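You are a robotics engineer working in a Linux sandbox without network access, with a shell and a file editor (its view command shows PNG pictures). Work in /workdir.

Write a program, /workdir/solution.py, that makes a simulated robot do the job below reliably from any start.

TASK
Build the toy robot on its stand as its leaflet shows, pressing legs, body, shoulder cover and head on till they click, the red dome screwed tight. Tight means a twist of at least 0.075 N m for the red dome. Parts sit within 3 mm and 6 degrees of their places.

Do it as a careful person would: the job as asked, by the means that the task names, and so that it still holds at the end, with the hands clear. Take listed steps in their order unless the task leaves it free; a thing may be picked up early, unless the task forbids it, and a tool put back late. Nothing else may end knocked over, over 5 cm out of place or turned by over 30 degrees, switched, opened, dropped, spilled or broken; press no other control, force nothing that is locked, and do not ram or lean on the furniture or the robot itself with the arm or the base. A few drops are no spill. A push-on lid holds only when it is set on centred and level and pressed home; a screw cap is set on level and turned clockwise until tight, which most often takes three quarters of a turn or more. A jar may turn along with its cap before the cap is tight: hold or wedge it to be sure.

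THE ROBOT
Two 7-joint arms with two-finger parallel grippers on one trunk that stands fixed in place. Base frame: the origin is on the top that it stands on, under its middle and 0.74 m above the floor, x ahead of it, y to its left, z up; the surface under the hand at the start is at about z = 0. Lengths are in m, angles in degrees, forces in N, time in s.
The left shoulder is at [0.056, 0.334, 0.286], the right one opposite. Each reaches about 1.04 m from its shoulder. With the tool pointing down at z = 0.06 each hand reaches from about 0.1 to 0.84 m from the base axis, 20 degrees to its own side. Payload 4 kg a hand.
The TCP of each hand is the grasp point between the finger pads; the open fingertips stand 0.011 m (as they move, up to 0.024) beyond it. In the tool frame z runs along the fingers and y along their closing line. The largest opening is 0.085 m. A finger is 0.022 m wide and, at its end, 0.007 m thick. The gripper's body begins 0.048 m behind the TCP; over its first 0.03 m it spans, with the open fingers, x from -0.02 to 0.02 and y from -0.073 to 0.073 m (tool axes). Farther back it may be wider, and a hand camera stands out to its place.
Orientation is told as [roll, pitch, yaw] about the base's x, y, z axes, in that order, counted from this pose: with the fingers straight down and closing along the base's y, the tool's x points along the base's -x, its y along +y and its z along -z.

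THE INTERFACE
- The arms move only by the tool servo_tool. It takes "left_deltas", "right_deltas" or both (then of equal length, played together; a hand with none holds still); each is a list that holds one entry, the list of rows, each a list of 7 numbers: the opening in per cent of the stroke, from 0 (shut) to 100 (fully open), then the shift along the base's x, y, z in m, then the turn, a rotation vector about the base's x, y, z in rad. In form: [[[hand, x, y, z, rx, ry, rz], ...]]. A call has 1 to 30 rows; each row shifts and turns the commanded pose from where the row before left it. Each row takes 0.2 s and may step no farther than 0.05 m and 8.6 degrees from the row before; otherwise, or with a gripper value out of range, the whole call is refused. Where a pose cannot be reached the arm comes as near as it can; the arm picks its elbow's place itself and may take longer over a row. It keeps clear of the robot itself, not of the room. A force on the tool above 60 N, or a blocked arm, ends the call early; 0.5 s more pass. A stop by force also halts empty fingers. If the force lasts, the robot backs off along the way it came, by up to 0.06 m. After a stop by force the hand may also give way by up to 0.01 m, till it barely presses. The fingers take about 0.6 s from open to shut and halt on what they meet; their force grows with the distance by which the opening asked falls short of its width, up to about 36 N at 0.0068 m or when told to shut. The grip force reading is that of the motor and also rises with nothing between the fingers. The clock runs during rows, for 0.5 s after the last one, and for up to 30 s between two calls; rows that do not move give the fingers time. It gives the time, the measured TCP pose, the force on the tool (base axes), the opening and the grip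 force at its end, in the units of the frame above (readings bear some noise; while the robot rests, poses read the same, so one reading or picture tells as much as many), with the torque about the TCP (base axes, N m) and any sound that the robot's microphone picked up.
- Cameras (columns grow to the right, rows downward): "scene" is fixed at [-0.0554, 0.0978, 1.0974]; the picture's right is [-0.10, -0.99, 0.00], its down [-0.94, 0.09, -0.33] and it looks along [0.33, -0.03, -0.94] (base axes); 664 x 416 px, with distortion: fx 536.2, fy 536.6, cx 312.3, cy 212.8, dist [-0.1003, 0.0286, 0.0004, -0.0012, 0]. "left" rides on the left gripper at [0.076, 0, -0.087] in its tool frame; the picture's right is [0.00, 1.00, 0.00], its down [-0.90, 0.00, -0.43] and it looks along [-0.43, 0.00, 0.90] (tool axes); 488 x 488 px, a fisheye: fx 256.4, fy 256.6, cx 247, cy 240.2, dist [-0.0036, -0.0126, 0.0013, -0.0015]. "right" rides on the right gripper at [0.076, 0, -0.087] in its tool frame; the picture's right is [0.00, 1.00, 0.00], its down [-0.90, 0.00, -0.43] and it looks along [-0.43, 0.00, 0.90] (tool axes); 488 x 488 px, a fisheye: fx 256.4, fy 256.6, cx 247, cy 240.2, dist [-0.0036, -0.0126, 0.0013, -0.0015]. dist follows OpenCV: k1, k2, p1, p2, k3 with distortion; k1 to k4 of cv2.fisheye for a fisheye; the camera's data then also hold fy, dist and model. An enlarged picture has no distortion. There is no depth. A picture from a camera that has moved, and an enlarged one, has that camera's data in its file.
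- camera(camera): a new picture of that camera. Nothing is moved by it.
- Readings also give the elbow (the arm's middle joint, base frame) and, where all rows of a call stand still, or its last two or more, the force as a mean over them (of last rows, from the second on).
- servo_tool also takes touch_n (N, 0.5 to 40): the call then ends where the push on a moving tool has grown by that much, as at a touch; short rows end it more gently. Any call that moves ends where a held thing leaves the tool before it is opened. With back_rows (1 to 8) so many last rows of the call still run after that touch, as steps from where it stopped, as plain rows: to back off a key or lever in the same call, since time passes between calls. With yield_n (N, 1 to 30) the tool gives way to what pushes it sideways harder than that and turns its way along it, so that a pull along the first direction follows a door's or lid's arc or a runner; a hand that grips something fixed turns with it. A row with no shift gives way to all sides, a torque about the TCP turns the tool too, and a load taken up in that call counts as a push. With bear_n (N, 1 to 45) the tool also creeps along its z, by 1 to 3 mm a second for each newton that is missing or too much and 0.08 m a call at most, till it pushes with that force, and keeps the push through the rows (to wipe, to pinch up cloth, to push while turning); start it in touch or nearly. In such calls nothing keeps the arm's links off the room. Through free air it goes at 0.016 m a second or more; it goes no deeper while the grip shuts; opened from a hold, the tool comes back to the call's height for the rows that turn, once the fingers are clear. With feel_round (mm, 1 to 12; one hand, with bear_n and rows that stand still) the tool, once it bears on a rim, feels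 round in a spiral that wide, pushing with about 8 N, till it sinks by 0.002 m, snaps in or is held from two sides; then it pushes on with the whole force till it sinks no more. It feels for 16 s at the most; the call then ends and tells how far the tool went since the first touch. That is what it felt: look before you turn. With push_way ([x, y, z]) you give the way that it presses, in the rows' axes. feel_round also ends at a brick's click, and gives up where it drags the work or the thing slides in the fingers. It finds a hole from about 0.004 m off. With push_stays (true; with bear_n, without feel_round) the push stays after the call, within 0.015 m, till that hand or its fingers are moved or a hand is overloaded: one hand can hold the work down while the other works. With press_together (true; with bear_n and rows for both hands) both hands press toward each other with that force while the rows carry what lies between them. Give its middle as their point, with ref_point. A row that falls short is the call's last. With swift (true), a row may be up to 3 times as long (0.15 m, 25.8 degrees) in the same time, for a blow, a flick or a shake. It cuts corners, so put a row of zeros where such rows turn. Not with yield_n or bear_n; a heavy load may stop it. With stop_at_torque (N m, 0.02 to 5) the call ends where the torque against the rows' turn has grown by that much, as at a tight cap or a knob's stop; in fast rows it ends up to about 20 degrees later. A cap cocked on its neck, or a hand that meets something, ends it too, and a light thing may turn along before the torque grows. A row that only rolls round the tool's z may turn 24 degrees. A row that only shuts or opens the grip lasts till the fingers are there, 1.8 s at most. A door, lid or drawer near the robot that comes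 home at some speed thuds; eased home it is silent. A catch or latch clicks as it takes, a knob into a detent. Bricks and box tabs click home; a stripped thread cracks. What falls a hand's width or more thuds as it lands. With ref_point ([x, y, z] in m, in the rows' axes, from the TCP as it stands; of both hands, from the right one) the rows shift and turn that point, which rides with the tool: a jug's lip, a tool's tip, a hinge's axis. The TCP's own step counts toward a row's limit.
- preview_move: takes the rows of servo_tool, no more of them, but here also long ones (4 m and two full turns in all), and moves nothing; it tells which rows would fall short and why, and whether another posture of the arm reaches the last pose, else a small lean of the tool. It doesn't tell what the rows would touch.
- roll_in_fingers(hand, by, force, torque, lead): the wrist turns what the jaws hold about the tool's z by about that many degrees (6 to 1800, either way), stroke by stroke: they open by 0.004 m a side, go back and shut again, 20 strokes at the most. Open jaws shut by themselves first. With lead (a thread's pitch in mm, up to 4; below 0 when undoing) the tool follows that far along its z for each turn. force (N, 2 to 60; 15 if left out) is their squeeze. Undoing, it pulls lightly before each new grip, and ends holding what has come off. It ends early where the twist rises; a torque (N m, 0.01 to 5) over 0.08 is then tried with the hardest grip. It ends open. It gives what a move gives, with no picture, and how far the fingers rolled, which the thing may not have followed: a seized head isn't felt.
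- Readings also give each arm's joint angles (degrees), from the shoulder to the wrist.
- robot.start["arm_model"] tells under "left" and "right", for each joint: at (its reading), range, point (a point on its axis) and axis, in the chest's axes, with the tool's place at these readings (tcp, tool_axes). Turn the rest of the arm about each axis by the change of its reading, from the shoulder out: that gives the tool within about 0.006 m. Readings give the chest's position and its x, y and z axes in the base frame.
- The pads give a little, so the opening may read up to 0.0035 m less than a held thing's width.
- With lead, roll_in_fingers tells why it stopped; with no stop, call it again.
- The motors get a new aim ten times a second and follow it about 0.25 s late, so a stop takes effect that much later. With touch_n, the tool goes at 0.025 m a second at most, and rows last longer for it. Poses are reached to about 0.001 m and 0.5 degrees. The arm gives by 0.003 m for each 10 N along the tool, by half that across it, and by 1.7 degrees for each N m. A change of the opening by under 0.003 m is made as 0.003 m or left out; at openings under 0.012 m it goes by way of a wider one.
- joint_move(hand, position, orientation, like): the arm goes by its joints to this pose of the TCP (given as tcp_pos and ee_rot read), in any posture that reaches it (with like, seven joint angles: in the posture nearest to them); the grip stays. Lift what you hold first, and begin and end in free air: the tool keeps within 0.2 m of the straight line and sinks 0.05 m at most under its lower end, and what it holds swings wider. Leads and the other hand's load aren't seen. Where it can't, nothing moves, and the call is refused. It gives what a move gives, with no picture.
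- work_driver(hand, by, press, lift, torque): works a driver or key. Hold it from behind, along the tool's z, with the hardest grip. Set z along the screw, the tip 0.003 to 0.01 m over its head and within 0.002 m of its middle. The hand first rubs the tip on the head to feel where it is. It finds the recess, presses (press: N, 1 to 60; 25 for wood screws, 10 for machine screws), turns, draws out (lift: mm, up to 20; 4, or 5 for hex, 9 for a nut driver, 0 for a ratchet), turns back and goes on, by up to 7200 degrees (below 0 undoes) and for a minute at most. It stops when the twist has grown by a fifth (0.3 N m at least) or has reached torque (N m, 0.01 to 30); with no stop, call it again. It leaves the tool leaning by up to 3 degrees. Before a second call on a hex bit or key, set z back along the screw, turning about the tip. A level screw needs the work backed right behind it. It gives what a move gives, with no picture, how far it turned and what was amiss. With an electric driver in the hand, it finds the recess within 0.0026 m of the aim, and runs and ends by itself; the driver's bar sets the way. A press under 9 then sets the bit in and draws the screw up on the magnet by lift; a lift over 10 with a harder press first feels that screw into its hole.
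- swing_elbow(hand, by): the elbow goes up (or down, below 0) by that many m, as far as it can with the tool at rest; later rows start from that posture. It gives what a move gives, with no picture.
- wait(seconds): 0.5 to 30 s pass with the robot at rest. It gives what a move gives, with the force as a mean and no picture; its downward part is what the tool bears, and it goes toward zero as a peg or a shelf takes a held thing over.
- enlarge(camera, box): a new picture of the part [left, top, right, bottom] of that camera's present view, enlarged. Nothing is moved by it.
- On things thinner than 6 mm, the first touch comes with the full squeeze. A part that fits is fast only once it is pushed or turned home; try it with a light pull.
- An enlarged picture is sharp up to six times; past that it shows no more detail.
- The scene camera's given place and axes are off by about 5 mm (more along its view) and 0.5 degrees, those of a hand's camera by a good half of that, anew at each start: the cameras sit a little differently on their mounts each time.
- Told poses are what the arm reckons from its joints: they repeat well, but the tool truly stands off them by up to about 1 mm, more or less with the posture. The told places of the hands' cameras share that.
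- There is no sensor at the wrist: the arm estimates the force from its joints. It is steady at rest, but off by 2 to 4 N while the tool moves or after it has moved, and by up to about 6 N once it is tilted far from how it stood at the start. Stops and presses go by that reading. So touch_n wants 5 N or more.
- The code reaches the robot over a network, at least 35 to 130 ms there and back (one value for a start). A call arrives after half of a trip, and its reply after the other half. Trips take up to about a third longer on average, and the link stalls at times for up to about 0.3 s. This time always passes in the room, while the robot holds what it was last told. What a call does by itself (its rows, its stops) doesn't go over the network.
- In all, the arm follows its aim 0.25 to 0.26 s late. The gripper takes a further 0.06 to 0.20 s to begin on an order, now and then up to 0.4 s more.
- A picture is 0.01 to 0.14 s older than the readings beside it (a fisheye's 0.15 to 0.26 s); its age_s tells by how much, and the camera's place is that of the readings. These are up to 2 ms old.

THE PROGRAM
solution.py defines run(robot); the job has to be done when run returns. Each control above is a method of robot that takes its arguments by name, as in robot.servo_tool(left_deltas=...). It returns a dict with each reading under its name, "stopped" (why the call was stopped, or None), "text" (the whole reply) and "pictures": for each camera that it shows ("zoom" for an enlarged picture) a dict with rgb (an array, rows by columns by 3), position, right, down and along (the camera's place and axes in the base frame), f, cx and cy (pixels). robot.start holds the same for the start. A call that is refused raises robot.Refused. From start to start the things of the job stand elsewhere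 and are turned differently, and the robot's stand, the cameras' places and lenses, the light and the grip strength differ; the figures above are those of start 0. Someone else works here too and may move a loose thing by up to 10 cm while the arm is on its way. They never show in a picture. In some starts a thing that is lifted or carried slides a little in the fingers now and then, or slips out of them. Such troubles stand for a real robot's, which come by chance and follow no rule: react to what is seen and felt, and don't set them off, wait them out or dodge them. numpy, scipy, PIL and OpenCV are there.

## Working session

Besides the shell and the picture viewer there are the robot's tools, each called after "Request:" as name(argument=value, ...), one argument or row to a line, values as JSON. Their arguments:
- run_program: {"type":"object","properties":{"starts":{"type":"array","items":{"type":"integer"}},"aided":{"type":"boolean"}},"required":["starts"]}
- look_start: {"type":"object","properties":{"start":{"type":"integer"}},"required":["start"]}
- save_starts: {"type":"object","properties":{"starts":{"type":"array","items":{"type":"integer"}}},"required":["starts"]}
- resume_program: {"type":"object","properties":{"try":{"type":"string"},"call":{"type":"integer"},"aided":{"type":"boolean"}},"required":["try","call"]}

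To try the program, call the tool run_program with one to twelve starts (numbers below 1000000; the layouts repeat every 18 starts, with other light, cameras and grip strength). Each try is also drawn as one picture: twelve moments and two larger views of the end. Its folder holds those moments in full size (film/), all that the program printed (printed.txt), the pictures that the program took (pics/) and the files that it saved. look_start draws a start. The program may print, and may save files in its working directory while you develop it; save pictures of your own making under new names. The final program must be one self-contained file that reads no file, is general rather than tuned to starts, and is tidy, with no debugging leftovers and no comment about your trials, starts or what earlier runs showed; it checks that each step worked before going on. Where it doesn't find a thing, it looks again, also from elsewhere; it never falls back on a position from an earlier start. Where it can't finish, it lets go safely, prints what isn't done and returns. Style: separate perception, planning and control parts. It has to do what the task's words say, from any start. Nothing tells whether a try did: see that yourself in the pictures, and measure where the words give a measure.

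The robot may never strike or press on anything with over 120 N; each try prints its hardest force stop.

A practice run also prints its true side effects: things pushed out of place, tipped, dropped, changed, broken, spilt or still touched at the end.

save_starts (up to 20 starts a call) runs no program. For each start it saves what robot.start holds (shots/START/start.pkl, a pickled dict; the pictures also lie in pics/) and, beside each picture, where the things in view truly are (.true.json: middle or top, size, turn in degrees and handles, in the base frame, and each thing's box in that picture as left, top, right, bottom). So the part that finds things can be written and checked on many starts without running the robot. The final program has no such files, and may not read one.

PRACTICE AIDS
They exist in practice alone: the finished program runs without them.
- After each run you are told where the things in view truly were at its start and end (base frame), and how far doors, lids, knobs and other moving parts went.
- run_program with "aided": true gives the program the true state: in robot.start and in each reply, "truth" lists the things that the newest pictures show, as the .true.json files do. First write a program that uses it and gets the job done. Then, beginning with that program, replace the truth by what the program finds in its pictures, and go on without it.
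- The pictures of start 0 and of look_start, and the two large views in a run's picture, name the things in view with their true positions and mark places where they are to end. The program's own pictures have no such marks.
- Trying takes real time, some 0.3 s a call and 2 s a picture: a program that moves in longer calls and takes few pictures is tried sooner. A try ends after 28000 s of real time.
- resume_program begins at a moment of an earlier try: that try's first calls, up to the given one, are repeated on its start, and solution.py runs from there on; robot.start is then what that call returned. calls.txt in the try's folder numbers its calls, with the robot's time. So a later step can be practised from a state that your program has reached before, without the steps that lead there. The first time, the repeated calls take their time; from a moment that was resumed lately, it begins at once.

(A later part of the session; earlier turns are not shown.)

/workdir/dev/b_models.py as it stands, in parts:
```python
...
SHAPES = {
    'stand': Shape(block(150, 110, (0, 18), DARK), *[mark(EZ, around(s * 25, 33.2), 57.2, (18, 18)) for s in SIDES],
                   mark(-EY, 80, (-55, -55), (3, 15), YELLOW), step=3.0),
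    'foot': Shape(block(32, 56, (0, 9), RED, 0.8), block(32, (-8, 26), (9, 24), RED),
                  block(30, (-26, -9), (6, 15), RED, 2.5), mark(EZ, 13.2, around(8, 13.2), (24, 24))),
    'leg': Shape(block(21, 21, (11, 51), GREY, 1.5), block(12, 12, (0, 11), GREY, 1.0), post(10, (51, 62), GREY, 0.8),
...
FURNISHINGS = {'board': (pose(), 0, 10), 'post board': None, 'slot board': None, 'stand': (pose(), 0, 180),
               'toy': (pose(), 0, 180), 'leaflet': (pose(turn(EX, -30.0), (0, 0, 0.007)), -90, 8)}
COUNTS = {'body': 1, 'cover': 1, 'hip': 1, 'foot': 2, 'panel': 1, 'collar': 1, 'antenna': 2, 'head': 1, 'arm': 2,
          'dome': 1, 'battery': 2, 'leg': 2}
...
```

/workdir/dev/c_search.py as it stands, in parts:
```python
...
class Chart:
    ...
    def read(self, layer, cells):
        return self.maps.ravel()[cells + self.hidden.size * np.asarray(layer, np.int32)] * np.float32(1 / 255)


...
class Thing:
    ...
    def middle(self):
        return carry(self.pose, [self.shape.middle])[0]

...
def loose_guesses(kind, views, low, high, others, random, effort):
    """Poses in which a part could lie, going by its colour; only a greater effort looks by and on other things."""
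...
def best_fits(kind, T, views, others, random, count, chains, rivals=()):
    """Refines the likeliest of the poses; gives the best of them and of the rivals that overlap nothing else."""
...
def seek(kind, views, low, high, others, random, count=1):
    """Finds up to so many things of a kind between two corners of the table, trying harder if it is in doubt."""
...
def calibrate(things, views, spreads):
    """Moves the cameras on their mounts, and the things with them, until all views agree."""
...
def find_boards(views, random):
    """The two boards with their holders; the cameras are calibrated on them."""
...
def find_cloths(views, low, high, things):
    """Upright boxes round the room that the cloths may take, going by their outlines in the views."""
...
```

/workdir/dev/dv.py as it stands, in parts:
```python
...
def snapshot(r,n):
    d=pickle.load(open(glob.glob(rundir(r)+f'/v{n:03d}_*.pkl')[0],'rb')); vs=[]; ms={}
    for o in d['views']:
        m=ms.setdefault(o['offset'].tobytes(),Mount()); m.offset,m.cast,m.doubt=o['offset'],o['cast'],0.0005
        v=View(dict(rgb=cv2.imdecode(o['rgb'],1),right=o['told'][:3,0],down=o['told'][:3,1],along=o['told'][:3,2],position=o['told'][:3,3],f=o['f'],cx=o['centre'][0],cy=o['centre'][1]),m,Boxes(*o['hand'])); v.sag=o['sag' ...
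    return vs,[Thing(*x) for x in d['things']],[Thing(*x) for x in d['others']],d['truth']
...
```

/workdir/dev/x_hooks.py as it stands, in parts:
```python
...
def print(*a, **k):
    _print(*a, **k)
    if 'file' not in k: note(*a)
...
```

```bash
cd /workdir/dev; cat g_crew.py; cat x_hooks.py
```

```text
class Crew:
    """Moves the two arms clear of everything; one is parked while the other works."""

    def __init__(self, robot, bench):
        readings = dict(robot.start)
        self.bench, self.hands = bench, {side: Hand(robot, side, readings) for side in PARKING}
        chains = {side: hand.chain for side, hand in self.hands.items()}
        self.arms, self.active = {side: Arm(side, chains) for side in chains}, None

    def other(self, hand):
        return next(other for other in self.hands.values() if other is not hand)

    def obstacles(self, hand):
        other = self.other(hand)
        return Boxes.join([self.bench.obstacles(hand.load), other.chain.boxes(other.posture)])

    def engage(self, side):
        """The hand of this side, once the other one is out of its way."""
        hand = self.hands[side]
        if self.active != side:
            self.park(self.other(hand))
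            self.active = side
        return hand

    def park(self, hand):
        if not self.travel(hand, PARKING[hand.side]):
            raise Setback(f'the {hand.side} arm finds no way out')

    def reach(self, hand, tool):
        """Brings the tool to a pose in free air, in an easy posture; tells whether there was a way."""
        obstacles = self.obstacles(hand)
        _, postures, awkward = hand.chain.postures(tool[None])
        costs = 2 * awkward + 0.3 * np.abs(postures - hand.posture).max(1)
        usable = hand.chain.room(postures, obstacles, hand.boxes) > 0.015
        return any(self.travel(hand, q) for q in postures[usable][np.argsort(costs[usable])][:3])

    def travel(self, hand, posture):
        """Goes to a posture by the joints; tells whether there was a way."""
        for attempt in range(4):
            if np.abs(hand.posture - posture).max() < 0.005:
                return True
            router = Router(hand.chain, self.obstacles(hand), hand.boxes, [hand.posture, posture], attempt)
            way = router.route(roundabout=attempt > 1)
            if way is None:
                return False
            if all(map(hand.swing, [q for a, b in zip([hand.posture] + way, way) for q in router.pieces(a, b)])):
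                return True
        return False

    def can_glide(self, hand, goal):
        """Whether the straight way to a tool pose is within reach and well clear."""
        way = hand.chain.follow(hand.posture, shifted(goal, np.linspace(0.8, 0, 5)[:, None] * (hand.tool - goal)[:3, 3]))
        if way is None:
            return False
        gaps = hand.chain.room(way, self.obstacles(hand), hand.boxes)
        return gaps.min() > min(gaps[0] - 0.001, 0.012)


NEARBY = MM * np.array(list(itertools.product(range(-70, 71, 35), range(-70, 71, 35), (0, 40))))


def edges_shown(things, focus, tool, blockers):
    """How many edge points of the things near the focus the camera sees from a tool pose."""
    eye = carry(tool, [CAMERA_PLACE])[0]
    points = np.concatenate([carry(thing.pose, thing.shape.silhouette(carry(inverse(thing.pose), [eye])[0])[1])
                             for thing in things])
    local = (points - eye) @ tool[:3, :3] @ CAMERA_AXES
    points = points[(np.abs(points - focus).max(1) < 0.05) & (np.abs(local[:, :2]).max(1) < 0.75 * local[:, 2])]
    return (~blockers.hide(points, eye)).sum() if len(points) else 0


class Scout:
    """Takes the pictures from which the bench is kept up to date."""

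    ROWS = {'right': ((0.0, 0.22, (0.05, -0.15, -0.35)), (180.0, 0.42, (-0.42, -0.22, -0.02))),
            'left': ((0.0, 0.22, (0.85, 0.65, 0.45, 0.25)), (180.0, 0.42, (0.15, 0.35, 0.55, 0.75, 0.92)))}

    def __init__(self, crew):
        self.crew, self.bench, self.random = crew, crew.bench, np.random.default_rng(1)

    def overhead(self, side, x, y, yaw, lean=7.0):
        """A list with a wide view from high above this spot, or an empty one if it is out of reach."""
        hand = self.crew.engage(side)
        for ahead, spin in itertools.product((0.0, 0.04, -0.04), (0, 25, -25)):
            R = turn(EZ, yaw + spin) @ turn(EY, lean) @ TOOL_DOWN
            if self.crew.reach(hand, pose(R, (x + ahead, y, 0.36) - R @ CAMERA_PLACE)):
                hand.rest()
                return [hand.photograph((0, -0.33), 0.66, 2)]
        return []

    def sweep(self, low=-1.0, high=1.0, shift=0.0, lean=7.0):
        """Wide views of the table between two values of y; leaning more, they show its front and back."""
        return [view for side, rows in self.ROWS.items() for yaw, x, ys in rows for y in ys if low < y < high
                for view in self.overhead(side, x + shift / 3, y + shift, yaw, lean)]

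    def survey(self):
        """Finds everything on the table, and where the cameras sit on their mounts."""
        bench, views = self.bench, self.sweep()
        for hand in self.crew.hands.values():
            hand.mount.cast = colour_cast([view for view in views if view.mount is hand.mount])
        for attempt in range(4):
            views += self.sweep(shift=0.08) if attempt == 2 else []
            things = find_boards(views, self.random)
            if len(things) == 2:
                low, high = np.sort([board.middle for board in things], 0)
                things += seek('stand', views, low - 0.2 * EX, high + 0.2 * EX, things, self.random)
            if len(things) == 3 and things[2].share > 0.3:
                break
        else:
            raise Setback('the stand and the boards were not found')
        calibrate(things, views, np.geomspace(0.002, 0.0004, 4))
        bench.things, stand = things, things[2]
        bench.low, bench.high = np.array([0.02, low[1] - 0.24]), np.array([0.53, high[1] + 0.24])
        for kind, count in COUNTS.items():
            bench.things += seek(kind, views, bench.low, bench.high, bench.things, self.random, count)
        bench.clutter = find_cloths(views, bench.low, bench.high, bench.things)
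        self.find_leaflet(stand.middle[1])
        close = self.views_of(stand, heading(stand.pose[:3, 1]))
        stand.become(reconsider(stand, close, bench.others(stand)))
        other = self.crew.other(self.crew.hands[self.crew.active])
        sample_part = min(bench.of_kind('hip') + bench.of_kind('cover') + bench.of_kind('head') + [stand],
                          key=lambda thing: np.linalg.norm(thing.middle[:2] - other.chain.shoulder[:2] - (0.3, 0)))
        close += self.views_of(sample_part, 0.0, [other.side])
        calibrate([thing for thing in bench.things if sure(thing) or thing.kind in FURNISHINGS], views + close,
                  np.geomspace(0.0015, 0.0004, 4))
        hook('survey', self, views, close)

    def find_leaflet(self, y):
        """Looks ahead for the leaflet, which leans behind the work."""
        hand, views = self.crew.engage('left'), []
        for x, aside in ((0.26, 0.12), (0.26, -0.08)):
            R = turn(EY, -22.0) @ TOOL_DOWN
            if any(self.crew.reach(hand, pose(R, (x + ahead, y + aside, 0.36) - R @ CAMERA_PLACE)) for ahead in (0, 0.04)):
                hand.rest()
                views.append(hand.photograph((0, -0.2), 0.75, 2))
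        rest, yaw, spread = FURNISHINGS['leaflet']
        spots = self.random.uniform((0.42, y - 0.15, 0), (0.56, y + 0.25, 0), (40000, 3))
        T = pose(turn(EZ, yaw + self.random.uniform(-spread, spread, len(spots))), spots) @ rest
        self.bench.things += best_fits('leaflet', T, views, self.bench.things, self.random, 1, 60)
        hook('leaflet', self, views)

    def views_of(self, thing, bearing, sides=None):
        """Close views of a thing from this bearing and from the opposite one, by the hand that is best placed."""
        crew, obstacles, views = self.crew, self.bench.obstacles(thing), []
        distance = max(0.17, 1.05 * thing.shape.size)

        def viewpoint(side, turned):
            return crew.arms[side].viewpoint(thing, bearing + turned, distance, Boxes.join([obstacles, thing.boxes]),
                                             obstacles, crew.hands[side].posture)

        costs = {side: [viewpoint(side, turned)[0] for turned in (0, 180)] for side in sides or crew.hands}
        side = min(costs, key=lambda side: np.minimum(costs[side], 9).sum() + 2.0 * (side != crew.active))
        hand = crew.engage(side)
        hand.set_opening(STROKE)
        for turned in 180 * np.argsort(costs[side]):
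            posture = viewpoint(side, turned)[1]
            if posture is not None and crew.travel(hand, posture):
                views.append(hand.look_at(thing.middle + 1.1 * (thing.hull - thing.middle)))
        return views

    def side_views(self, hand, things, focus):
        """Two views of the things round a focus, from near the hand's place and with the tool turned as it is."""
        tool, others = hand.tool, boxes_of(self.bench.others(hand.load, *things)).grown(-0.6 * MM)
        goals = shifted(tool, NEARBY)
        eyes = carry(goals, [CAMERA_PLACE])[:, 0]
        counts = [edges_shown(things, focus, goal, Boxes.join([hand.mask.at(goal), others])) for goal in goals]
        worth, sights = np.sqrt(counts) / (1 + 3 * np.linalg.norm(NEARBY, axis=1)), unit(focus - eyes)
        pairs = np.triu(np.outer(worth, worth) * np.minimum(np.linalg.norm(sights[:, None] - sights, axis=2), 0.55))
        reachable = functools.cache(lambda k: self.crew.can_glide(hand, goals[k]))
        ranked = zip(*np.unravel_index(np.argsort(-pairs, axis=None), pairs.shape))
        corners = np.concatenate([thing.hull for thing in things])
        corners, views = np.clip(corners, focus - 0.045, focus + 0.045), []
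        for k in next((pair for pair in ranked if all(map(reachable, pair))), ()):
            hand.glide(goals[k])
            views.append(hand.look_at(corners))
            hand.glide(tool)
        return views

    def examine(self, thing, riders=()):
        """Makes sure how a thing lies, and looks for it if it is not there; tells whether it was found."""
        others, last = self.bench.others(thing, *riders), thing.pose
        for attempt in range(int(not thing.share), 4):
            if attempt and not self.search(thing, others, attempt - 1):
                continue
            axis = thing.pose[:3, 2 if abs(thing.pose[2, 1]) > 0.7 else 1]
            views = self.views_of(thing, heading(axis) + 30 * (attempt % 2))
            found = reconsider(thing, views, others) if views else Thing(thing.kind, thing.pose, 0.0)
            if views and not sure(found):
                found = nearby(found, views, others, self.random)
            hook('examine', self, thing, found, views)
            thing.become(found)
            if sure(thing):
                return True
        thing.become(Thing(thing.kind, last, 0.0))
        return False

    def search(self, thing, others, effort):
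        """Looks for a thing round where it was, or with more effort all over the table; tells if it may have seen it."""
        bench, (x, y, _), margin = self.bench, thing.middle, np.array([0.03 + 0.1 * (effort > 1), 0.05 + 0.1 * effort])
        low, high = bench.low - margin, bench.high + margin
        if effort == 0:
            side = 'left' if y > 0 else 'right'
            views = self.overhead(side, max(x - 0.08, 0.15), y, 0) + self.overhead(side, min(x + 0.1, 0.44), y, 180)
            low, high = np.maximum((x - 0.17, y - 0.17), low), np.minimum((x + 0.17, y + 0.17), high)
        else:
            views = self.sweep(low[1], high[1], self.random.uniform(-0.07, 0.07), 30.0 if effort > 1 else 7.0)
        others = [other for other in others if other.kind in FURNISHINGS or sure(other)]
        for found in seek(thing.kind, views, low, high, others, self.random) if views else []:
            hook('search', self, thing, found, views)
            if found.share > 0.15:
                thing.become(found)
                bench.low[1], bench.high[1] = min(bench.low[1], found.middle[1]), max(bench.high[1], found.middle[1])
                return True
        return False


# ---- development only
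import pickle, time, os, traceback
np.set_printoptions(precision=2, suppress=True, linewidth=200)
cv2.setNumThreads(1)
DEV = dict(calls=0, n=0, t=0.0, truth=[])
LOG = open('log.txt', 'w')
def note(*a): print(f"[{DEV['calls']} {DEV['t']:.0f}s]", *a, flush=True, file=LOG)
_print = print
def print(*a, **k):
    _print(*a, **k)
    if 'file' not in k: note(*a)
_call = Hand.call
def counted(self, control, **a):
    def spy(**a):
        r = control(**a); DEV['calls'] += 1; DEV['t'] = r.get('t', DEV['t'])
        if r.get('truth'): DEV['truth'] = r['truth']
        if r.get('heard'): note('SOUND', r.get('heard'))
        if r.get('stopped') and ('touch_n' not in a or 'as much as was asked' not in r['stopped']): note('STOPPED', r['stopped'], r[self.side + '_width'])
        return r
    return _call(self, spy, **a)
Hand.call = counted
def raw(v): return dict(rgb=cv2.imencode('.png', v.rgb)[1], told=v.told, f=v.f, centre=v.centre, offset=v.mount.offset, cast=v.mount.cast, sag=v.sag, hand=(v.hand.frames, v.hand.halves))
def snap(tag, views, things, others=()):
    DEV['n'] += 1
    pickle.dump(dict(views=[raw(v) for v in views], things=[(t.kind, t.pose) for t in things], others=[(t.kind, t.pose) for t in others], truth=DEV['truth']), open(f"v{DEV['n']:03d}_{tag}.pkl", 'wb'))
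    return DEV['n']
def delta(a, b, axes=np.eye(3)):
    s = step_between(a.pose, b.pose, a.middle); return f'{s[:3] @ axes * 1000} {np.degrees(s[3:] @ axes)} share {b.share:.2f}'
def offtruth(t):
    c = [x for x in DEV['truth'] if t.kind in x['name']]
    if not c: return ''
    x = min(c, key=lambda x: np.linalg.norm(t.middle - x['centre'])); return f" truth-est {(np.array(x['centre']) - t.middle) * 1000} tilt {x['tilt']} yaw {x['yaw']}"
def hook(what, s, *a):
    b = s.bench
    if what == 'survey':
        note('survey', snap('survey', a[0] + a[1], b.things), ' '.join(f'{t.kind[:4]}:{t.share * 100:.0f}' for t in b.things), *[np.r_[h.mount.offset[:3, 3] * 1000, np.degrees(rotvec(h.mount.offset[:3, :3]))] for h in s.crew.hands.values()])
    elif what == 'leaflet':
        note('leaflet', snap('leaflet', a[0], b.of_kind('leaflet')), [(t.pose[:3, 3].round(3), t.share) for t in b.of_kind('leaflet')])
    elif what == 'step':
        DEV['steps'] = DEV.get('steps', 0) + 1
        if DEV['steps'] > STEPS: raise Setback('enough')
        note('=====', a[0], f'cpu {time.process_time():.0f}')
        pickle.dump(dict(things=[(t.kind, t.pose, t.share) for t in b.things], cloths=(b.clutter.frames, b.clutter.halves), low=b.low, high=b.high, active=s.crew.active, n=DEV['n'], calls=DEV['calls'], doubtful=s.doubtful,
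                         fitted={k: [b.things.index(t) for t in v] for k, v in s.fitted.items()}, hands={k: (h.mount.offset, h.mount.cast, h.opening, h.lens) for k, h in s.crew.hands.items()}), open(f"state_{DEV['calls']}.pkl", 'wb'))
    elif what in ('examine', 'take', 'host', 'seated', 'search', 'again'):
        part, found, views = a[:3]
        extra = f" {a[3].arm.side} tilt {slant(-(a[3].pose @ a[3].hold)[:3, 2]):.0f} w {a[4] * 1000:.0f}" if what == 'take' else ''
        note(what, part.kind, snap(what, views, [found], b.others(part)), len(views), delta(part, found) + offtruth(found) + extra)
    elif what == 'hold':
        hand, found, view = a
        note(what, found.kind, snap(what, [view], [found], b.others(hand.load)), delta(hand.load, found, hand.tool[:3, :3]) + offtruth(found))
    elif what == 'end':
        if not DEV['truth']: return
        h = s.crew.hands['left']; seen = list(DEV['truth']); h.call(h.robot.camera, camera='scene')
        seen = DEV['truth'] + [x for x in seen if not any(x['name'] == y['name'] and np.linalg.norm(np.subtract(x['centre'], y['centre'])) < 0.01 for y in DEV['truth'])]
        st = [x for x in seen if 'stand' in x['name']]
        if not st: return
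        S = pose(turn(EZ, st[0]['yaw']), np.r_[st[0]['centre'][:2], 0]); nom = {'stand': [S]}; out = []
        for k, j in LEAFLET.items():
            nom[k] = [T @ p for T in nom[j.host] for p in j.places]
            if k == 'hip': nom[k] = [pose(S[:3, :3], np.mean([T[:3, 3] for T in nom[k]], 0))]
            for x in seen:
                if k in x['name']:
                    e = min(((np.array(x['centre']) - carry(T, [SHAPES[k].middle])[0]) @ S[:3, :3] * 1000 for T in nom[k]), key=np.linalg.norm)
                    out.append(f"{k}({e[0]:.0f},{e[1]:.0f},{e[2]:.0f} t{x['tilt']}" + (f" y{(x['yaw'] - st[0]['yaw'] + 45) % 90 - 45:.0f})" if SHAPES[k].turns else ')'))
        print('END', f'cpu {time.process_time():.0f}', *out)
    elif what == 'placing':
        note(what, 'table' if a[1].seat is None else a[1].seat.joint.host, a[1].pose[:3, 3] * 1000, f'drop {a[1].drop * 1000:.0f} tilt {slant(-a[0].tool[:3, 2]):.0f}')
_init = Builder.__init__
def resumed(self, robot):
    if not RESUME: return _init(self, robot)
    s = pickle.load(open(RESUME, 'rb'))
    robot.start.setdefault('arm_model', pickle.load(open('/workdir/shots/0/start.pkl', 'rb'))['arm_model'])
    robot.start['pictures'] = {k: v[3] for k, v in s['hands'].items()}
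    _init(self, robot); b = self.bench
    b.things = [Thing(*x) for x in s['things']]; b.clutter = Boxes(*s['cloths']); b.low, b.high = s['low'], s['high']
    self.crew.active, DEV['n'], DEV['calls'] = s['active'], s['n'], s['calls']
    self.doubtful = s.get('doubtful', True)
    self.fitted = {k: [b.things[i] for i in v] for k, v in s['fitted'].items()}
    for k in LEAFLET:
        for t in self.fitted[k]: t.fast = LEAFLET[k].fastens
    for k, h in self.crew.hands.items(): h.mount.offset, h.mount.cast, h.opening = s['hands'][k][:3]; h.mount.doubt = 0.0005
Builder.__init__ = resumed
```

```bash
cd /workdir/dev; cat c_fit.py; cat t_detect.py; cat dv.py
```

```text
# ======================================================================================================================
# Perception: pictures, and the fitting of shapes to their edges
# ======================================================================================================================

class Mount:
    """Where a hand camera truly sits, in the frame of its told place, and the colour cast of its pictures."""

    def __init__(self):
        self.offset, self.doubt, self.cast = np.eye(4), 0.004, np.ones(3, np.float32)


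class View:
    """An enlarged picture of a hand camera with the hand that hides a part of it."""

    def __init__(self, picture, mount, hand):
        self.rgb, self.mount, self.hand = np.ascontiguousarray(picture['rgb']), mount, hand
        axes = np.array([picture['right'], picture['down'], picture['along']]).T
        self.told = pose(Rotation.from_matrix(axes).as_matrix(), picture['position'])
        self.f, self.centre = picture['f'], np.array([picture['cx'], picture['cy']])
        self.size = np.array(self.rgb.shape[1::-1])
        self.sag, self.cache = np.eye(4), {}

    @property
    def camera(self):
        return self.told @ self.mount.offset @ self.sag

    @property
    def eye(self):
        return self.camera[:3, 3]

    def project(self, points):
        """The pixels and depths of points."""
        camera = self.camera
        local = (points - camera[:3, 3]) @ camera[:3, :3]
        depth = np.maximum(local[..., 2], 1e-4)
        return self.centre + self.f * local[..., :2] / depth[..., None], depth

    def rays(self, pixels):
        local = np.concatenate([(pixels - self.centre) / self.f, np.ones(pixels.shape[:-1] + (1,))], -1)
        return local @ self.camera[:3, :3].T

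    def contains(self, pixels, border=2):
        return ((pixels > border) & (pixels < self.size - 1 - border)).all(-1)

    def blocked(self, points, blockers):
        """Which points the hand or other boxes hide."""
        return Boxes.join([self.hand, blockers.grown(-0.6 * MM)]).hide(points, self.eye)

    def tones(self, blur):
        if blur not in self.cache:
            self.cache[blur] = tones_of(self.rgb, blur)
        return self.cache[blur]

    def chart(self):
        return Chart(self)


def tones_of(rgb, blur):
    """Lightness and two colour differences on a scale that favours neither light nor shade."""
    level = np.log(cv2.GaussianBlur(rgb.astype(np.float32), (0, 0), blur) + 30)
    return cv2.transform(level, np.float32([[0.35, 0.45, 0.2], [0.7, -0.7, 0], [0.3, 0.3, -0.6]]))


def colour_cast(views):
    """The tint of the table top, which fills most of the views."""
    pixels = np.concatenate([view.rgb[::8, ::8].reshape(-1, 3) for view in views]).astype(np.float32) + 1
    tints = pixels / pixels.mean(1, keepdims=True)
    return np.median(tints[(np.abs(tints - 1).max(1) < 0.2) & (pixels.mean(1) > 90)], 0)


def stitch(pictures, corner, side):
    """Joins pictures that were taken from one place into one of a square window of the image plane."""
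    f = np.mean([picture['f'] for picture in pictures])
    size, centre = (int(f * side),) * 2, -f * corner
    total, count = np.zeros(size + (3,), np.float32), np.full(size + (1,), 1e-6, np.float32)
    for picture in pictures:
        scale = f / picture['f']
        warp = np.c_[scale * np.eye(2), centre - scale * np.array([picture['cx'], picture['cy']])]
        depth = cv2.distanceTransform(np.pad(np.ones(picture['rgb'].shape[:2], np.uint8), 1), cv2.DIST_L1, 3)
        weight = cv2.warpAffine(depth[1:-1, 1:-1], warp, size)[..., None]
        total += weight * cv2.warpAffine(picture['rgb'], warp, size, flags=cv2.INTER_CUBIC,
                                         borderMode=cv2.BORDER_REPLICATE)
        count += weight
    return dict(pictures[-1], rgb=(total / count + 0.5).astype(np.uint8), f=f, cx=centre[0], cy=centre[1])


def sample(image, pixels):
    """Bilinear samples of an image at pixels (n, m, 2)."""
    return cv2.remap(image, np.ascontiguousarray(pixels, np.float32), None, cv2.INTER_LINEAR,
                     borderMode=cv2.BORDER_REPLICATE)


class Outline:
    """The edge points of a shape that a view shows when the shape has the pose T."""

    def __init__(self, shape, T, view, blockers):
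        e = shape.edges
        index, local, out = shape.silhouette(carry(inverse(T), [view.eye])[0])
        points = carry(T, local)
        pixels, depth = view.project(points)
        ahead = view.project(points + 1e-4 * e['tangent'][index] @ T[:3, :3].T)[0] - pixels
        length = np.linalg.norm(ahead, axis=1) * depth / view.f / 1e-4
        shown = view.contains(pixels) & (length > 0.25)
        if shown.any():
            shown[shown] = ~view.blocked(points[shown], blockers)
        self.view, self.index = view, index[shown]
        self.local, self.points = local[shown], points[shown]
        self.pixels, self.depth = pixels[shown], depth[shown]
        self.normals = unit(ahead[shown]) @ np.array([[0, 1], [-1, 0]])
        self.outward = np.sign((out[shown] @ T[:3, :3].T * self.pulls()).sum(1))
        self.vague = np.where(self.outward, 0.0, 0.6 * e['radius'][self.index])
        self.colours = e['colour'][self.index]
        self.weight = np.minimum(length[shown], 1)

    def __len__(self):
        return len(self.index)

    def steps(self, reach):
        """The strength of steps in tone across each edge point, out to so many pixels, and where they lie."""
        blur = 0.8 if reach < 9 else 1.6
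        offsets = np.arange(-int(reach / blur) - 2, int(reach / blur) + 3) * blur
        across = self.pixels[:, None] + offsets[:, None] * self.normals[:, None]
        along = 1.8 * blur * self.normals[:, None, ::-1] * (1, -1)
        before, level, after = (sample(self.view.tones(blur), across + k * along) for k in (-1, 0, 1))
        level = (before + level + after) / 3
        strength = np.linalg.norm(level[:, 2:] - level[:, :-2], axis=2)
        return np.maximum(strength - 0.5 * np.linalg.norm(after - before, axis=2)[:, 1:-1], 0), offsets[1:-1]

    def match(self, spread):
        """For each edge point the distance to the likeliest edge within about the spread (m), and its quality."""
        scale = self.view.f / np.median(self.depth)
        sigma = np.maximum(np.hypot(spread, self.vague) * scale, 0.9)[:, None]
        strength, offsets = self.steps(min(2.5 * sigma.max(), 45))
        left, middle, right = strength[:, :-2], strength[:, 1:-1], strength[:, 2:]
        peak = (middle > left) & (middle >= right)
        places = offsets[1:-1] + (offsets[1] - offsets[0]) * np.where(
            peak, 0.5 * (right - left) / np.maximum(2 * middle - left - right, 1e-9), 0)
        quality = np.maximum(middle - 0.012, 0)
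        quality = peak * quality / (quality + 0.04) * np.exp(-0.5 * (places / sigma) ** 2)
        if spread > 0.0008:
            quality *= 0.3 + 0.7 * self.coloured(places - (0.0015 * scale * self.outward)[:, None])
        rows, best = np.arange(len(self)), quality.argmax(1)
        return places[rows, best] * self.depth / self.view.f, quality[rows, best]

    def coloured(self, offsets):
        """How well the picture has the edge's own colour so many pixels across it; this tells it from a shadow's."""
        view, pixels = self.view, self.pixels[:, None] + offsets[..., None] * self.normals[:, None]
        return view.chart.read(BEARINGS + self.colours[:, None], view.chart.cells((pixels - view.centre) / view.f))

    def pulls(self):
        """How far each edge point moves across its edge (m at its depth) for a shift of it in the base frame."""
        lean = (self.normals * (self.pixels - self.view.centre)).sum(1) / self.view.f
        return np.c_[self.normals, -lean] @ self.view.camera[:3, :3].T

    def equations(self, spread, centre):
        """Weighted rows for a shift and a turn about the centre, with what they should add up to."""
        miss, quality = self.match(spread)
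        noise = np.sqrt((0.35 * spread) ** 2 + (0.5 * self.depth / self.view.f) ** 2 + self.vague ** 2 + 1e-4 ** 2)
        weight = np.sqrt(0.3 * quality * self.weight) / noise
        pulls = self.pulls()
        return np.c_[pulls, np.cross(self.points - centre, pulls)] * weight[:, None], miss * weight, weight


def nudged(T, step, centre):
    R = rot(step[3:])
    return pose(R, centre + step[:3] - R @ centre) @ T


def step_between(T, goal, centre):
    """The shift and the turn about the centre that take the pose T to the goal."""
    move = goal @ inverse(T)
    return np.r_[carry(move, [centre])[0] - centre, rotvec(move[:3, :3])]


def belief(shift, degrees, axes=None):
    """The information of a pose known to so many metres and degrees along the axes."""
    axes = np.eye(3) if axes is None else axes
    information = np.zeros((6, 6))
    information[:3, :3] = axes / np.square(np.ones(3) * shift) @ axes.T
    information[3:, 3:] = axes / np.square(np.radians(np.ones(3) * degrees)) @ axes.T
    return information


def fit(shape, T, views, blockers, spread=0.003, prior=None):
    """Draws the pose T onto the edges in the views; gives the pose and the information that they hold on it."""
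    start, prior = T, belief(0.01, 15.0) if prior is None else prior
    information = np.zeros((6, 6))
    for spread in np.geomspace(spread, 0.00035, 6 + int(spread / 0.0008)):
        centre = carry(T, [shape.middle])[0]
        information, pull = np.zeros((6, 6)), prior @ step_between(T, start, centre)
        for outline in (Outline(shape, T, view, blockers) for view in views):
            if len(outline) > 3:
                rows, misses, _ = outline.equations(spread, centre)
                information += rows.T @ rows
                pull += rows.T @ misses
        T = nudged(T, np.linalg.solve(information + prior, pull), centre)
    return T, information
import os; os.environ['OMP_NUM_THREADS']=os.environ['OPENBLAS_NUM_THREADS']='1'
exec(open('/workdir/dev/devfit.py').read()); cv2.setNumThreads(1)
NAME={'stand':'robot stand','foot':'robot foot','hip':'robot hip block','battery':'green battery','panel':'robot chest panel','arm':'robot arm','collar':'robot collar','antenna':'robot antenna','leg':'robot leg','body':'robot body','cover':'robot shoulder cover','head':'robot head','dome':'red dome'}
def check(th,truth):
    ts=[t for t in truth if t['name']==NAME.get(th.kind) or th.kind=='dome' and 'dome' in t['name']]
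    if not ts: return f'{th.kind[:3]}:{th.share*100:.0f}'
    t=min(ts,key=lambda t:np.linalg.norm(th.middle-t['centre'])); d=np.linalg.norm(th.middle-t['centre'])*1000; dt=slant(th.pose[:3,2])-t['tilt']
    dy=(heading(th.pose[:3,0])-t['yaw']+180)%360-180; n=th.shape.turns
    dy=0 if not n or (th.kind=='leg' and t['tilt']>45) else (dy+180/n)%(360/n)-180/n
    if t['tilt']>45 and th.pose[2,0]**2>.5: dy=0
    if th.kind=='arm': dy=(dy+360)%360-180
    if th.kind=='collar' and abs(dt)>6: dt=180-dt-2*t['tilt']
    bad=d>5 or abs(dt)>6 or abs(dy)>6
    return f"{th.kind[:3]}:{th.share*100:.0f}"+(f"!!(d{d:.0f} t{dt:.0f} y{dy:.0f})" if bad else '')
def calibrated(st):
    vs,truth,m=survey(st); things,offs,sags=pickle.load(open(f'/tmp/cal{st}.pkl','rb'))
    for k in m: m[k].offset=offs[k]; m[k].doubt=0.0005
    for v,s in zip(vs,sags): v.sag=s
    return vs,truth,m,[Thing(*x) for x in things]
if __name__=='__main__':
  for st in map(int,sys.argv[1:]):
    vs,truth,m,things=calibrated(st); rnd=np.random.default_rng(1); t0=time.time(); msg=[]
    y=[x.middle[1] for x in things]; lo,hi=(0.02,min(y)-.24),(0.53,max(y)+.24)
    for kind,n in COUNTS.items():
        f=seek(kind,vs,lo,hi,things,rnd,n); things+=f
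        msg+=[check(x,truth) for x in f]+[f'{kind[:3]}:MISS!!']*(n-len(f))
    print(st,f'{time.time()-t0:.0f}s',' '.join(msg),flush=True)
    pickle.dump([(x.kind,x.pose,x.share) for x in things],open(f'/tmp/det{st}.pkl','wb'))
import os; os.environ['OMP_NUM_THREADS']=os.environ['OPENBLAS_NUM_THREADS']='1'
exec(open('/workdir/dev/devfit.py').read()); cv2.setNumThreads(1)
import glob
S0=pickle.load(open('/workdir/shots/0/start.pkl','rb'))
chains={s:Chain(S0['arm_model'][s],S0['chest position']) for s in ('left','right')}; arms=[Arm(s,chains) for s in chains]
def rundir(r): return sorted(glob.glob(f'/workdir/runs/*{r}'))[-1]
def state(r,n=None):
    fs=sorted(glob.glob(rundir(r)+'/state_*.pkl'),key=lambda f:int(f.split('_')[-1][:-4])); s=pickle.load(open(fs[n] if n is not None and n<20 else fs[-1] if n is None else rundir(r)+f'/state_{n}.pkl','rb'))
    b=Bench(); b.things=[Thing(*x) for x in s['things']]; b.clutter=Boxes(*s['cloths']); b.low,b.high=s['low'],s['high']
    return b,{k:[b.things[i] for i in v] for k,v in s['fitted'].items()},s
def snapshot(r,n):
    d=pickle.load(open(glob.glob(rundir(r)+f'/v{n:03d}_*.pkl')[0],'rb')); vs=[]; ms={}
    for o in d['views']:
        m=ms.setdefault(o['offset'].tobytes(),Mount()); m.offset,m.cast,m.doubt=o['offset'],o['cast'],0.0005
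        v=View(dict(rgb=cv2.imdecode(o['rgb'],1),right=o['told'][:3,0],down=o['told'][:3,1],along=o['told'][:3,2],position=o['told'][:3,3],f=o['f'],cx=o['centre'][0],cy=o['centre'][1]),m,Boxes(*o['hand'])); v.sag=o['sag']; vs.append(v)
    return vs,[Thing(*x) for x in d['things']],[Thing(*x) for x in d['others']],d['truth']
def showsnaps(r,ns,cols=4,size=400,overlay=True):
    ims=[]
    for n in ns:
        vs,ts,os_,_=snapshot(r,n)
        for v in vs: ims.append(label(cv2.resize(draw(v,[(t.shape,t.pose) for t in ts]*overlay,boxes_of(os_)),(size,size),interpolation=cv2.INTER_AREA),f'{n} {ts[0].kind if ts else ""}'))
    grid(ims,cols)
if __name__=='__main__' and len(sys.argv)>2 and sys.argv[0].endswith('dv.py'):
    showsnaps(sys.argv[1],[int(x) for x in sys.argv[2].split(',')],*[int(x) for x in sys.argv[3:]])
```

```bash
cd /workdir/dev; cat devfit.py | head -40; cat a_geometry.py; cat mk.sh
```

```text
import sys,pickle,time,json
sys.path.insert(0,'/workdir/dev')
for f in ('a_geometry','b_shapes','b_models','c_fit','c_search','c_track','d_kinematics','e_grasps','e_plan'): exec(compile(open(f'/workdir/dev/{f}.py').read(),f'/workdir/dev/{f}.py','exec'))
from show import *
np.set_printoptions(precision=2,suppress=True,linewidth=170)
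NONE=Boxes.spanning()
def mkview(d,mounts): return View(d,mounts[d['side']],Boxes.join([finger_boxes(d['width']),Boxes(PALM.frames[:2],PALM.halves[:2])]).grown(0.001).at(d['tool']))
def draw(view,items,blockers=NONE,scale=1):
    im=gam(view.rgb); im=cv2.resize(im,None,fx=scale,fy=scale,interpolation=cv2.INTER_CUBIC)
    for shape,T in items:
        o=Outline(shape,T,view,blockers)
        if not len(o): continue
        m,q=o.match(0.0005)
        for u,qq in zip(o.pixels,q): cv2.circle(im,tuple(int(x) for x in ((u+.5)*scale-.5)*8),6,(0,255,0) if qq>0.3 else (255,0,255),-1,cv2.LINE_AA,3)
    return im
def score(shape,T,views,blockers=NONE,spread=0.0006):
    a=b=0
    for v in views:
        o=Outline(shape,T,v,blockers)
        if len(o)>3: a+=(o.match(spread)[1]*o.weight).sum(); b+=o.weight.sum()
    return a/max(b,1)
def bundle(items,mounts,spreads,dims=True,jitter=True,verbose=True,dimsig=0.002):
    """items: list of [kind,T,views,(blockers)]; changes SHAPES, mounts and T in place"""
    ms=list(mounts.values()); kinds=sorted(set(i[0] for i in items)); orig={k:[(p.centre.copy(),p.half.copy()) for p in SHAPES[k].pieces] for k in kinds}
    views=list({id(v):v for i in items for v in i[2]}.values()); vi={id(v):k for k,v in enumerate(views)}
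    for v in views:
        if not hasattr(v,'jit'): v.jit=np.zeros(3)
    o_it=6*len(ms); o_v=o_it+6*len(items); o=o_v+3*len(views); o_k={}
    for k in kinds: o_k[k]=o; o+=6*len(SHAPES[k].pieces)
    for sp in spreads:
        H=np.zeros((o,o)); g=np.zeros(o); rms=[]
        for n,it in enumerate(items):
            sh=SHAPES[it[0]]; T=it[1]; c=carry(T,[sh.middle])[0]
            H[o_it+6*n:o_it+6*n+6,o_it+6*n:o_it+6*n+6]+=belief(0.01,10.)
            for v in it[2]:
                ol=Outline(sh,T,v,it[3] if len(it)>3 else NONE)
                if len(ol)<4: continue
                rows,b,w=ol.equations(sp,c); pu=ol.pulls()*w[:,None]; Rc=v.camera[:3,:3]
                J=np.zeros((len(b),o)); m=ms.index(v.mount)
                J[:,6*m:6*m+6]=-np.c_[pu@Rc,np.cross(ol.points-v.eye,pu)@Rc]
"""Builds the toy robot of the leaflet on its stand.

The file has five parts: geometry, the models of the toy's parts, perception, planning and control.
"""
import collections
import copy
import functools
import itertools
from typing import NamedTuple

import cv2
import numpy as np
from scipy.spatial import ConvexHull
from scipy.spatial.transform import Rotation

# ======================================================================================================================
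# Geometry
# ======================================================================================================================

MM = 0.001
EX, EY, EZ = np.eye(3)
TOOL_DOWN = np.diag([-1.0, 1.0, -1.0])


def unit(v):
    v = np.asarray(v, float)
    return v / np.maximum(np.linalg.norm(v, axis=-1, keepdims=True), 1e-12)


def rot(vector):
    """Rotation matrices of rotation vectors."""
    vector = np.asarray(vector, float)
    return Rotation.from_rotvec(vector.reshape(-1, 3)).as_matrix().reshape(vector.shape[:-1] + (3, 3))


def rotvec(matrix):
    return Rotation.from_matrix(matrix.reshape(-1, 3, 3)).as_rotvec().reshape(matrix.shape[:-2] + (3,))


def turn(axis, degrees):
    return rot(np.asarray(axis, float) * np.radians(degrees)[..., None])


def pose(R=None, p=(0.0, 0.0, 0.0)):
    """Homogeneous transforms of rotations and places."""
    R, p = np.eye(3) if R is None else np.asarray(R), np.asarray(p, float)
    T = np.zeros(np.broadcast_shapes(R.shape[:-2], p.shape[:-1]) + (4, 4))
    T[..., :3, :3], T[..., :3, 3], T[..., 3, 3] = R, p, 1.0
    return T


def inverse(T):
    R = np.swapaxes(T[..., :3, :3], -1, -2)
    return pose(R, -(R @ T[..., :3, 3:])[..., 0])


def carry(T, points):
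    """The points (n, 3) under the transforms (..., 4, 4)."""
    return np.asarray(points) @ np.swapaxes(T[..., :3, :3], -1, -2) + T[..., None, :3, 3]


def shifted(T, shift):
    return pose(T[..., :3, :3], T[..., :3, 3] + shift)


def angle(R):
    """The size of rotations in degrees."""
    return np.degrees(np.arccos(np.clip((np.trace(R[..., :3, :3], axis1=-2, axis2=-1) - 1) / 2, -1, 1)))


def slant(direction):
    """The angle of unit vectors from straight up in degrees."""
    return np.degrees(np.arccos(np.clip(direction[..., 2], -1, 1)))


def heading(direction):
    return np.degrees(np.arctan2(direction[..., 1], direction[..., 0]))


def align(a, b):
    """The smallest rotation that takes the direction a to b."""
    a, b = unit(a), unit(b)
    axis = np.cross(a, b)
    if np.linalg.norm(axis) < 1e-9:
        axis = np.cross(a, EX if abs(a[0]) < 0.9 else EY)
    return rot(unit(axis) * np.arccos(np.clip(a @ b, -1, 1)))


class Boxes:
    """Oriented boxes: their poses (..., n, 4, 4) and half sizes (n, 3)."""

    def __init__(self, frames, halves):
        self.frames, self.halves = np.asarray(frames, float), np.asarray(halves, float)

    @staticmethod
    def spanning(*spans):
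        """Upright boxes, each given as x0, x1, y0, y1, z0, z1."""
        spans = np.array(spans, float).reshape(-1, 3, 2)
        return Boxes(pose(p=spans.mean(2)), np.abs(spans[..., 1] - spans[..., 0]) / 2)

    @staticmethod
    def join(groups):
        groups = list(groups) + [NOTHING]
        return Boxes(np.concatenate([g.frames for g in groups]), np.concatenate([g.halves for g in groups]))

    def __getitem__(self, index):
        return Boxes(self.frames[index], self.halves[index])

    def at(self, T):
        return Boxes(T[..., None, :, :] @ self.frames, self.halves)

    def grown(self, margin):
        return Boxes(self.frames, self.halves + margin)

    def corners(self):
        signs = np.array(list(itertools.product((-1, 1), repeat=3)))
        points = carry(self.frames, signs * self.halves[:, None])
        return points.reshape(points.shape[:-3] + (-1, 3))

    def highest(self):
        return self.frames[..., 2, 3] + (np.abs(self.frames[..., 2, :3]) * self.halves).sum(-1)

    def distances(self, points):
        """Signed distances (..., n) of the points (..., 3) from each box."""
        R, p = self.frames[:, :3, :3], self.frames[:, :3, 3]
        local = (points @ R.transpose(1, 0, 2).reshape(3, -1)).reshape(points.shape[:-1] + p.shape)
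        beyond = np.abs(local - np.einsum('ni,nij->nj', p, R)) - self.halves
        return np.linalg.norm(np.maximum(beyond, 0), axis=-1) + np.minimum(beyond.max(-1), 0)

    def hide(self, points, eye):
        """Which of the points (n, 3) the boxes hide from an eye."""
        middle = points.mean(0)
        reach = np.linalg.norm(points - middle, axis=1).max()
        near = self[self.distances(np.linspace(middle, eye, 25)).min(0) < reach + 0.01]
        R, p = near.frames[:, :3, :3], near.frames[:, :3, 3]
        axes, shape = R.transpose(1, 0, 2).reshape(3, -1), (len(points),) + p.shape
        starts = (points @ axes).reshape(shape) - np.einsum('ni,nij->nj', p, R)
        return crossed(starts, ((eye - points) @ axes).reshape(shape), near.halves).any(1)

    def gap(self, fixed, limit=0.02):
        """The least distance from the fixed boxes for each placing of these, counted up to the limit."""
        count, radii = len(self.halves), np.linalg.norm(self.halves, axis=1) + limit
        placings = self.frames.reshape(-1, count, 4, 4)
        least = np.full(len(placings), float(limit))
        for first in range(0, len(placings) if len(fixed.halves) else 0, 150):
            frames = placings[first:first + 150]
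            centres = frames[..., :3, 3]
            middle = centres.mean((0, 1))
            near = fixed[fixed.distances(middle) < (np.linalg.norm(centres - middle, axis=-1) + radii).max()]
            if len(near.halves):
                i, j, k = np.nonzero(near.distances(centres) < radii[:, None])
                np.minimum.at(least, first + i, box_gaps(frames[i, j], self.halves[j], near.frames[k], near.halves[k]))
        return least.reshape(self.frames.shape[:-3])


NOTHING = Boxes.spanning()


def box_gaps(A, a, B, b):
    """The gaps between pairs of boxes along their best separating axes; below zero they overlap."""
    At = A[:, :3, :3].transpose(0, 2, 1)
    R, t = At @ B[:, :3, :3], (At @ (B[:, :3, 3:] - A[:, :3, 3:]))[..., 0]
    S = np.abs(R)
    gaps = np.maximum((np.abs(t) - a - (S * b[:, None]).sum(2)).max(1),
                      (np.abs((R * t[..., None]).sum(1)) - b - (S * a[..., None]).sum(1)).max(1))
    for i, j in itertools.product(range(3), repeat=2):
        k, l, m, n = (i + 1) % 3, (i + 2) % 3, (j + 1) % 3, (j + 2) % 3
        length = np.sqrt(np.maximum(1 - R[:, i, j] ** 2, 1e-12))
        gap = (np.abs(t[:, l] * R[:, k, j] - t[:, k] * R[:, l, j]) - a[:, k] * S[:, l, j] - a[:, l] * S[:, k, j]
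               - b[:, m] * S[:, i, n] - b[:, n] * S[:, i, m])
        gaps = np.where(length > 0.02, np.maximum(gaps, gap / length), gaps)
    return gaps


def crossed(starts, ways, halves):
    """Whether the stretches from the starts along the ways pass through all slabs at once."""
    scale = 1 / np.where(np.abs(ways) < 1e-9, 1e-9, ways)
    middle, reach = -starts * scale, np.abs(halves * scale)
    return np.maximum((middle - reach).max(-1), 0) < np.minimum((middle + reach).min(-1), 1)
#!/bin/bash
# mk.sh [state file to resume from] [extra dev file]
cd /workdir/dev
cat a_geometry.py b_shapes.py b_models.py c_fit.py c_search.py c_track.py d_kinematics.py e_grasps.py e_plan.py f_hand.py g_crew.py h_build.py x_hooks.py $2 > ../solution.py
echo "RESUME = '$1'; STEPS = ${STEPS:-999}" >> ../solution.py
python3 -m pyflakes ../solution.py 2>/dev/null | grep -v "imported but unused"; python3 -c "compile(open('/workdir/solution.py').read(),'s','exec')"
```

```bash
cd /workdir/dev; cat > t_mem.py <<'E'
exec(open('/workdir/dev/dv.py').read())
import tracemalloc, resource
def rss(): return resource.getrusage(resource.RUSAGE_SELF).ru_maxrss/1024
print('loaded',rss())
vs,things,_,truth=snapshot('036_start112',2); vs=vs[:12]
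print(len(vs),[v.rgb.shape for v in vs][:2],rss(),{k:len(s.hull) for k,s in SHAPES.items()})
tracemalloc.start(); rnd=np.random.default_rng(1)
def wrap(name):
    f=globals()[name]
    def g(*a,**k):
        c0=tracemalloc.get_traced_memory()[0]; tracemalloc.reset_peak(); r=f(*a,**k); p=tracemalloc.get_traced_memory()[1]
        if p-c0>40e6: print('   ',name,a[0] if isinstance(a[0],str) else '',f'{(p-c0)/1e6:.0f} MB base {c0/1e6:.0f}')
        return r
    globals()[name]=g
for n in 'loose_guesses upright_guesses level_guesses best_fits find_cloths calibrate'.split(): wrap(n)
find_boards(vs,rnd); print(rss())
known=[t for t in things if t.kind in FURNISHINGS and t.kind!='leaflet']
y=[x.middle[1] for x in known if 'board' in x.kind]; lo,hi=np.array((0.02,min(y)-.24)),np.array((0.53,max(y)+.24))
for kind,n in COUNTS.items():
    known+=seek(kind,vs,lo,hi,known,rnd,n); print(kind,f'{rss():.0f}',flush=True)
find_cloths(vs,lo,hi,known); calibrate(known,vs,[0.001]); print(rss(),tracemalloc.get_traced_memory()[0]/1e6)
for kind in ('head','body','battery'):
    o=[t for t in known if t.kind!=kind]
    best_fits(kind,loose_guesses(kind,vs,lo,hi,o,rnd,4),vs,o,rnd,1,270); print(kind,rss())
E
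python3 t_mem.py
```

```text
loaded 88.1953125
12 [(922, 922, 3), (922, 922, 3)] 150.9453125 {'stand': 8, 'foot': 14, 'leg': 24, 'hip': 12, 'body': 24, 'battery': 12, 'panel': 12, 'cover': 12, 'arm': 20, 'collar': 8, 'head': 12, 'dome': 12, 'antenna': 16, 'board': 8, 'slot board': 17, 'post board': 12, 'leaflet': 8}
    level_guesses board 163 MB base 0
    best_fits board 235 MB base 56
439.3828125
    loose_guesses body 90 MB base 274
    best_fits body 69 MB base 289
body 503
    loose_guesses cover 151 MB base 274
cover 562
    loose_guesses hip 164 MB base 274
hip 574
    loose_guesses foot 178 MB base 274
    best_fits foot 40 MB base 290
foot 608
    loose_guesses panel 218 MB base 275
panel 646
    loose_guesses collar 231 MB base 275
    best_fits collar 42 MB base 303
collar 657
    loose_guesses antenna 238 MB base 275
    best_fits antenna 83 MB base 303
antenna 670
    loose_guesses head 279 MB base 276
head 704
    loose_guesses arm 292 MB base 276
    best_fits arm 58 MB base 291
arm 723
    loose_guesses dome 399 MB base 276
    best_fits dome 61 MB base 303
dome 809
    loose_guesses battery 413 MB base 276
    best_fits battery 60 MB base 303
battery 822
    loose_guesses leg 453 MB base 277
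    best_fits leg 69 MB base 292
leg 861
    find_cloths  63 MB base 277
860.59375 277.001113
    loose_guesses head 2082 MB base 277
    best_fits head 138 MB base 308
head 2486.61328125
    loose_guesses body 1893 MB base 277
    best_fits body 277 MB base 308
body 2486.61328125
    loose_guesses battery 1974 MB base 277
    best_fits battery 138 MB base 308
battery 2486.61328125
```

```bash
cd /workdir/dev; grep -n "distances(\|top_heights\|hull)\[\.\.\., 2\]\|hull)\[:, 2\]" *.py | grep -v "^t_\|^dv\|^dev" ; sed -n 1,200p b_shapes.py | grep -n "def \|class "
```

```text
a_geometry.py:123:    def distances(self, points):
a_geometry.py:134:        near = self[self.distances(np.linspace(middle, eye, 25)).min(0) < reach + 0.01]
a_geometry.py:149:            near = fixed[fixed.distances(middle) < (np.linalg.norm(centres - middle, axis=-1) + radii).max()]
a_geometry.py:151:                i, j, k = np.nonzero(near.distances(centres) < radii[:, None])
c_search.py:262:def top_heights(points, fixed):
c_search.py:265:    over = fixed.grown(EZ).distances(points) < 0
c_search.py:318:    spots = spots + top_heights(spots, plates_of(others))[:, None] * EZ
c_search.py:332:    spots = spots[cores_of(known).distances(spots + 0.015 * EZ).min(1, initial=1.0) > 0]
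c_search.py:339:    floor = top_heights(spots, plates_of(others)) * np.where(angle(leans) > 4, random.random(count), 1)
c_search.py:340:    floor = np.where(random.random(count) < 0.3 * (effort > 1), top_heights(spots, boxes_of(others)), floor)
c_search.py:341:    return shifted(T, (floor - carry(T, shape.hull)[..., 2].min(1))[:, None] * EZ)
c_search.py:355:        lowest = carry(poses, shape.hull)[..., 2].min(1)
c_search.py:450:        heights[cloth & (heights > z - 0.011) & (boxes_of(things).distances(spots + z * EZ).min(1) > 0.006)] = z + 0.01
d_kinematics.py:164:        gaps = (tall.distances(spheres).min(-1) - self.radii).min(-1) - 0.005
d_kinematics.py:165:        gaps = np.minimum(gaps, (self.column.distances(spheres[:, 10:])[..., 0] - self.radii[10:]).min(-1) - 0.01)
e_plan.py:38:        heights = top_heights(spots[:, None] + ring, plates_of(self.things))
e_plan.py:40:        room = Boxes.join([solids_of(self.others(part)), self.clutter]).distances(spots + 0.015 * EZ).min(1)
11:class Piece:
14:    def __init__(self, x, y, z, colour, bevel=0.0, circular=False, face=None):
20:    def edges(self, step):
52:    def patches(self, step):
70:    def moved(self, T):
77:    def extents(self):
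82:def block(x, y, z, colour, bevel=0.5):
86:def post(diameter, z, colour, bevel=0.3, x=0.0, y=0.0):
90:def mark(face, x, y, z, colour=ANY, circular=False):
94:def around(middle, size):
98:class Shape:
101:    def __init__(self, *pieces, step=2.0, turns=1, reversible=False):
116:    def inside(self, points, owner):
120:    def sample_edges(self, owners):
131:    def sample_patches(self, owners):
141:    def silhouette(self, eye):
156:    def facing(self, eye):
165:    def rests(self):
180:    def likenesses(self, step=30):
185:    def likest(self, T, goal):
190:    def hides(self, points, owner, eye):
```

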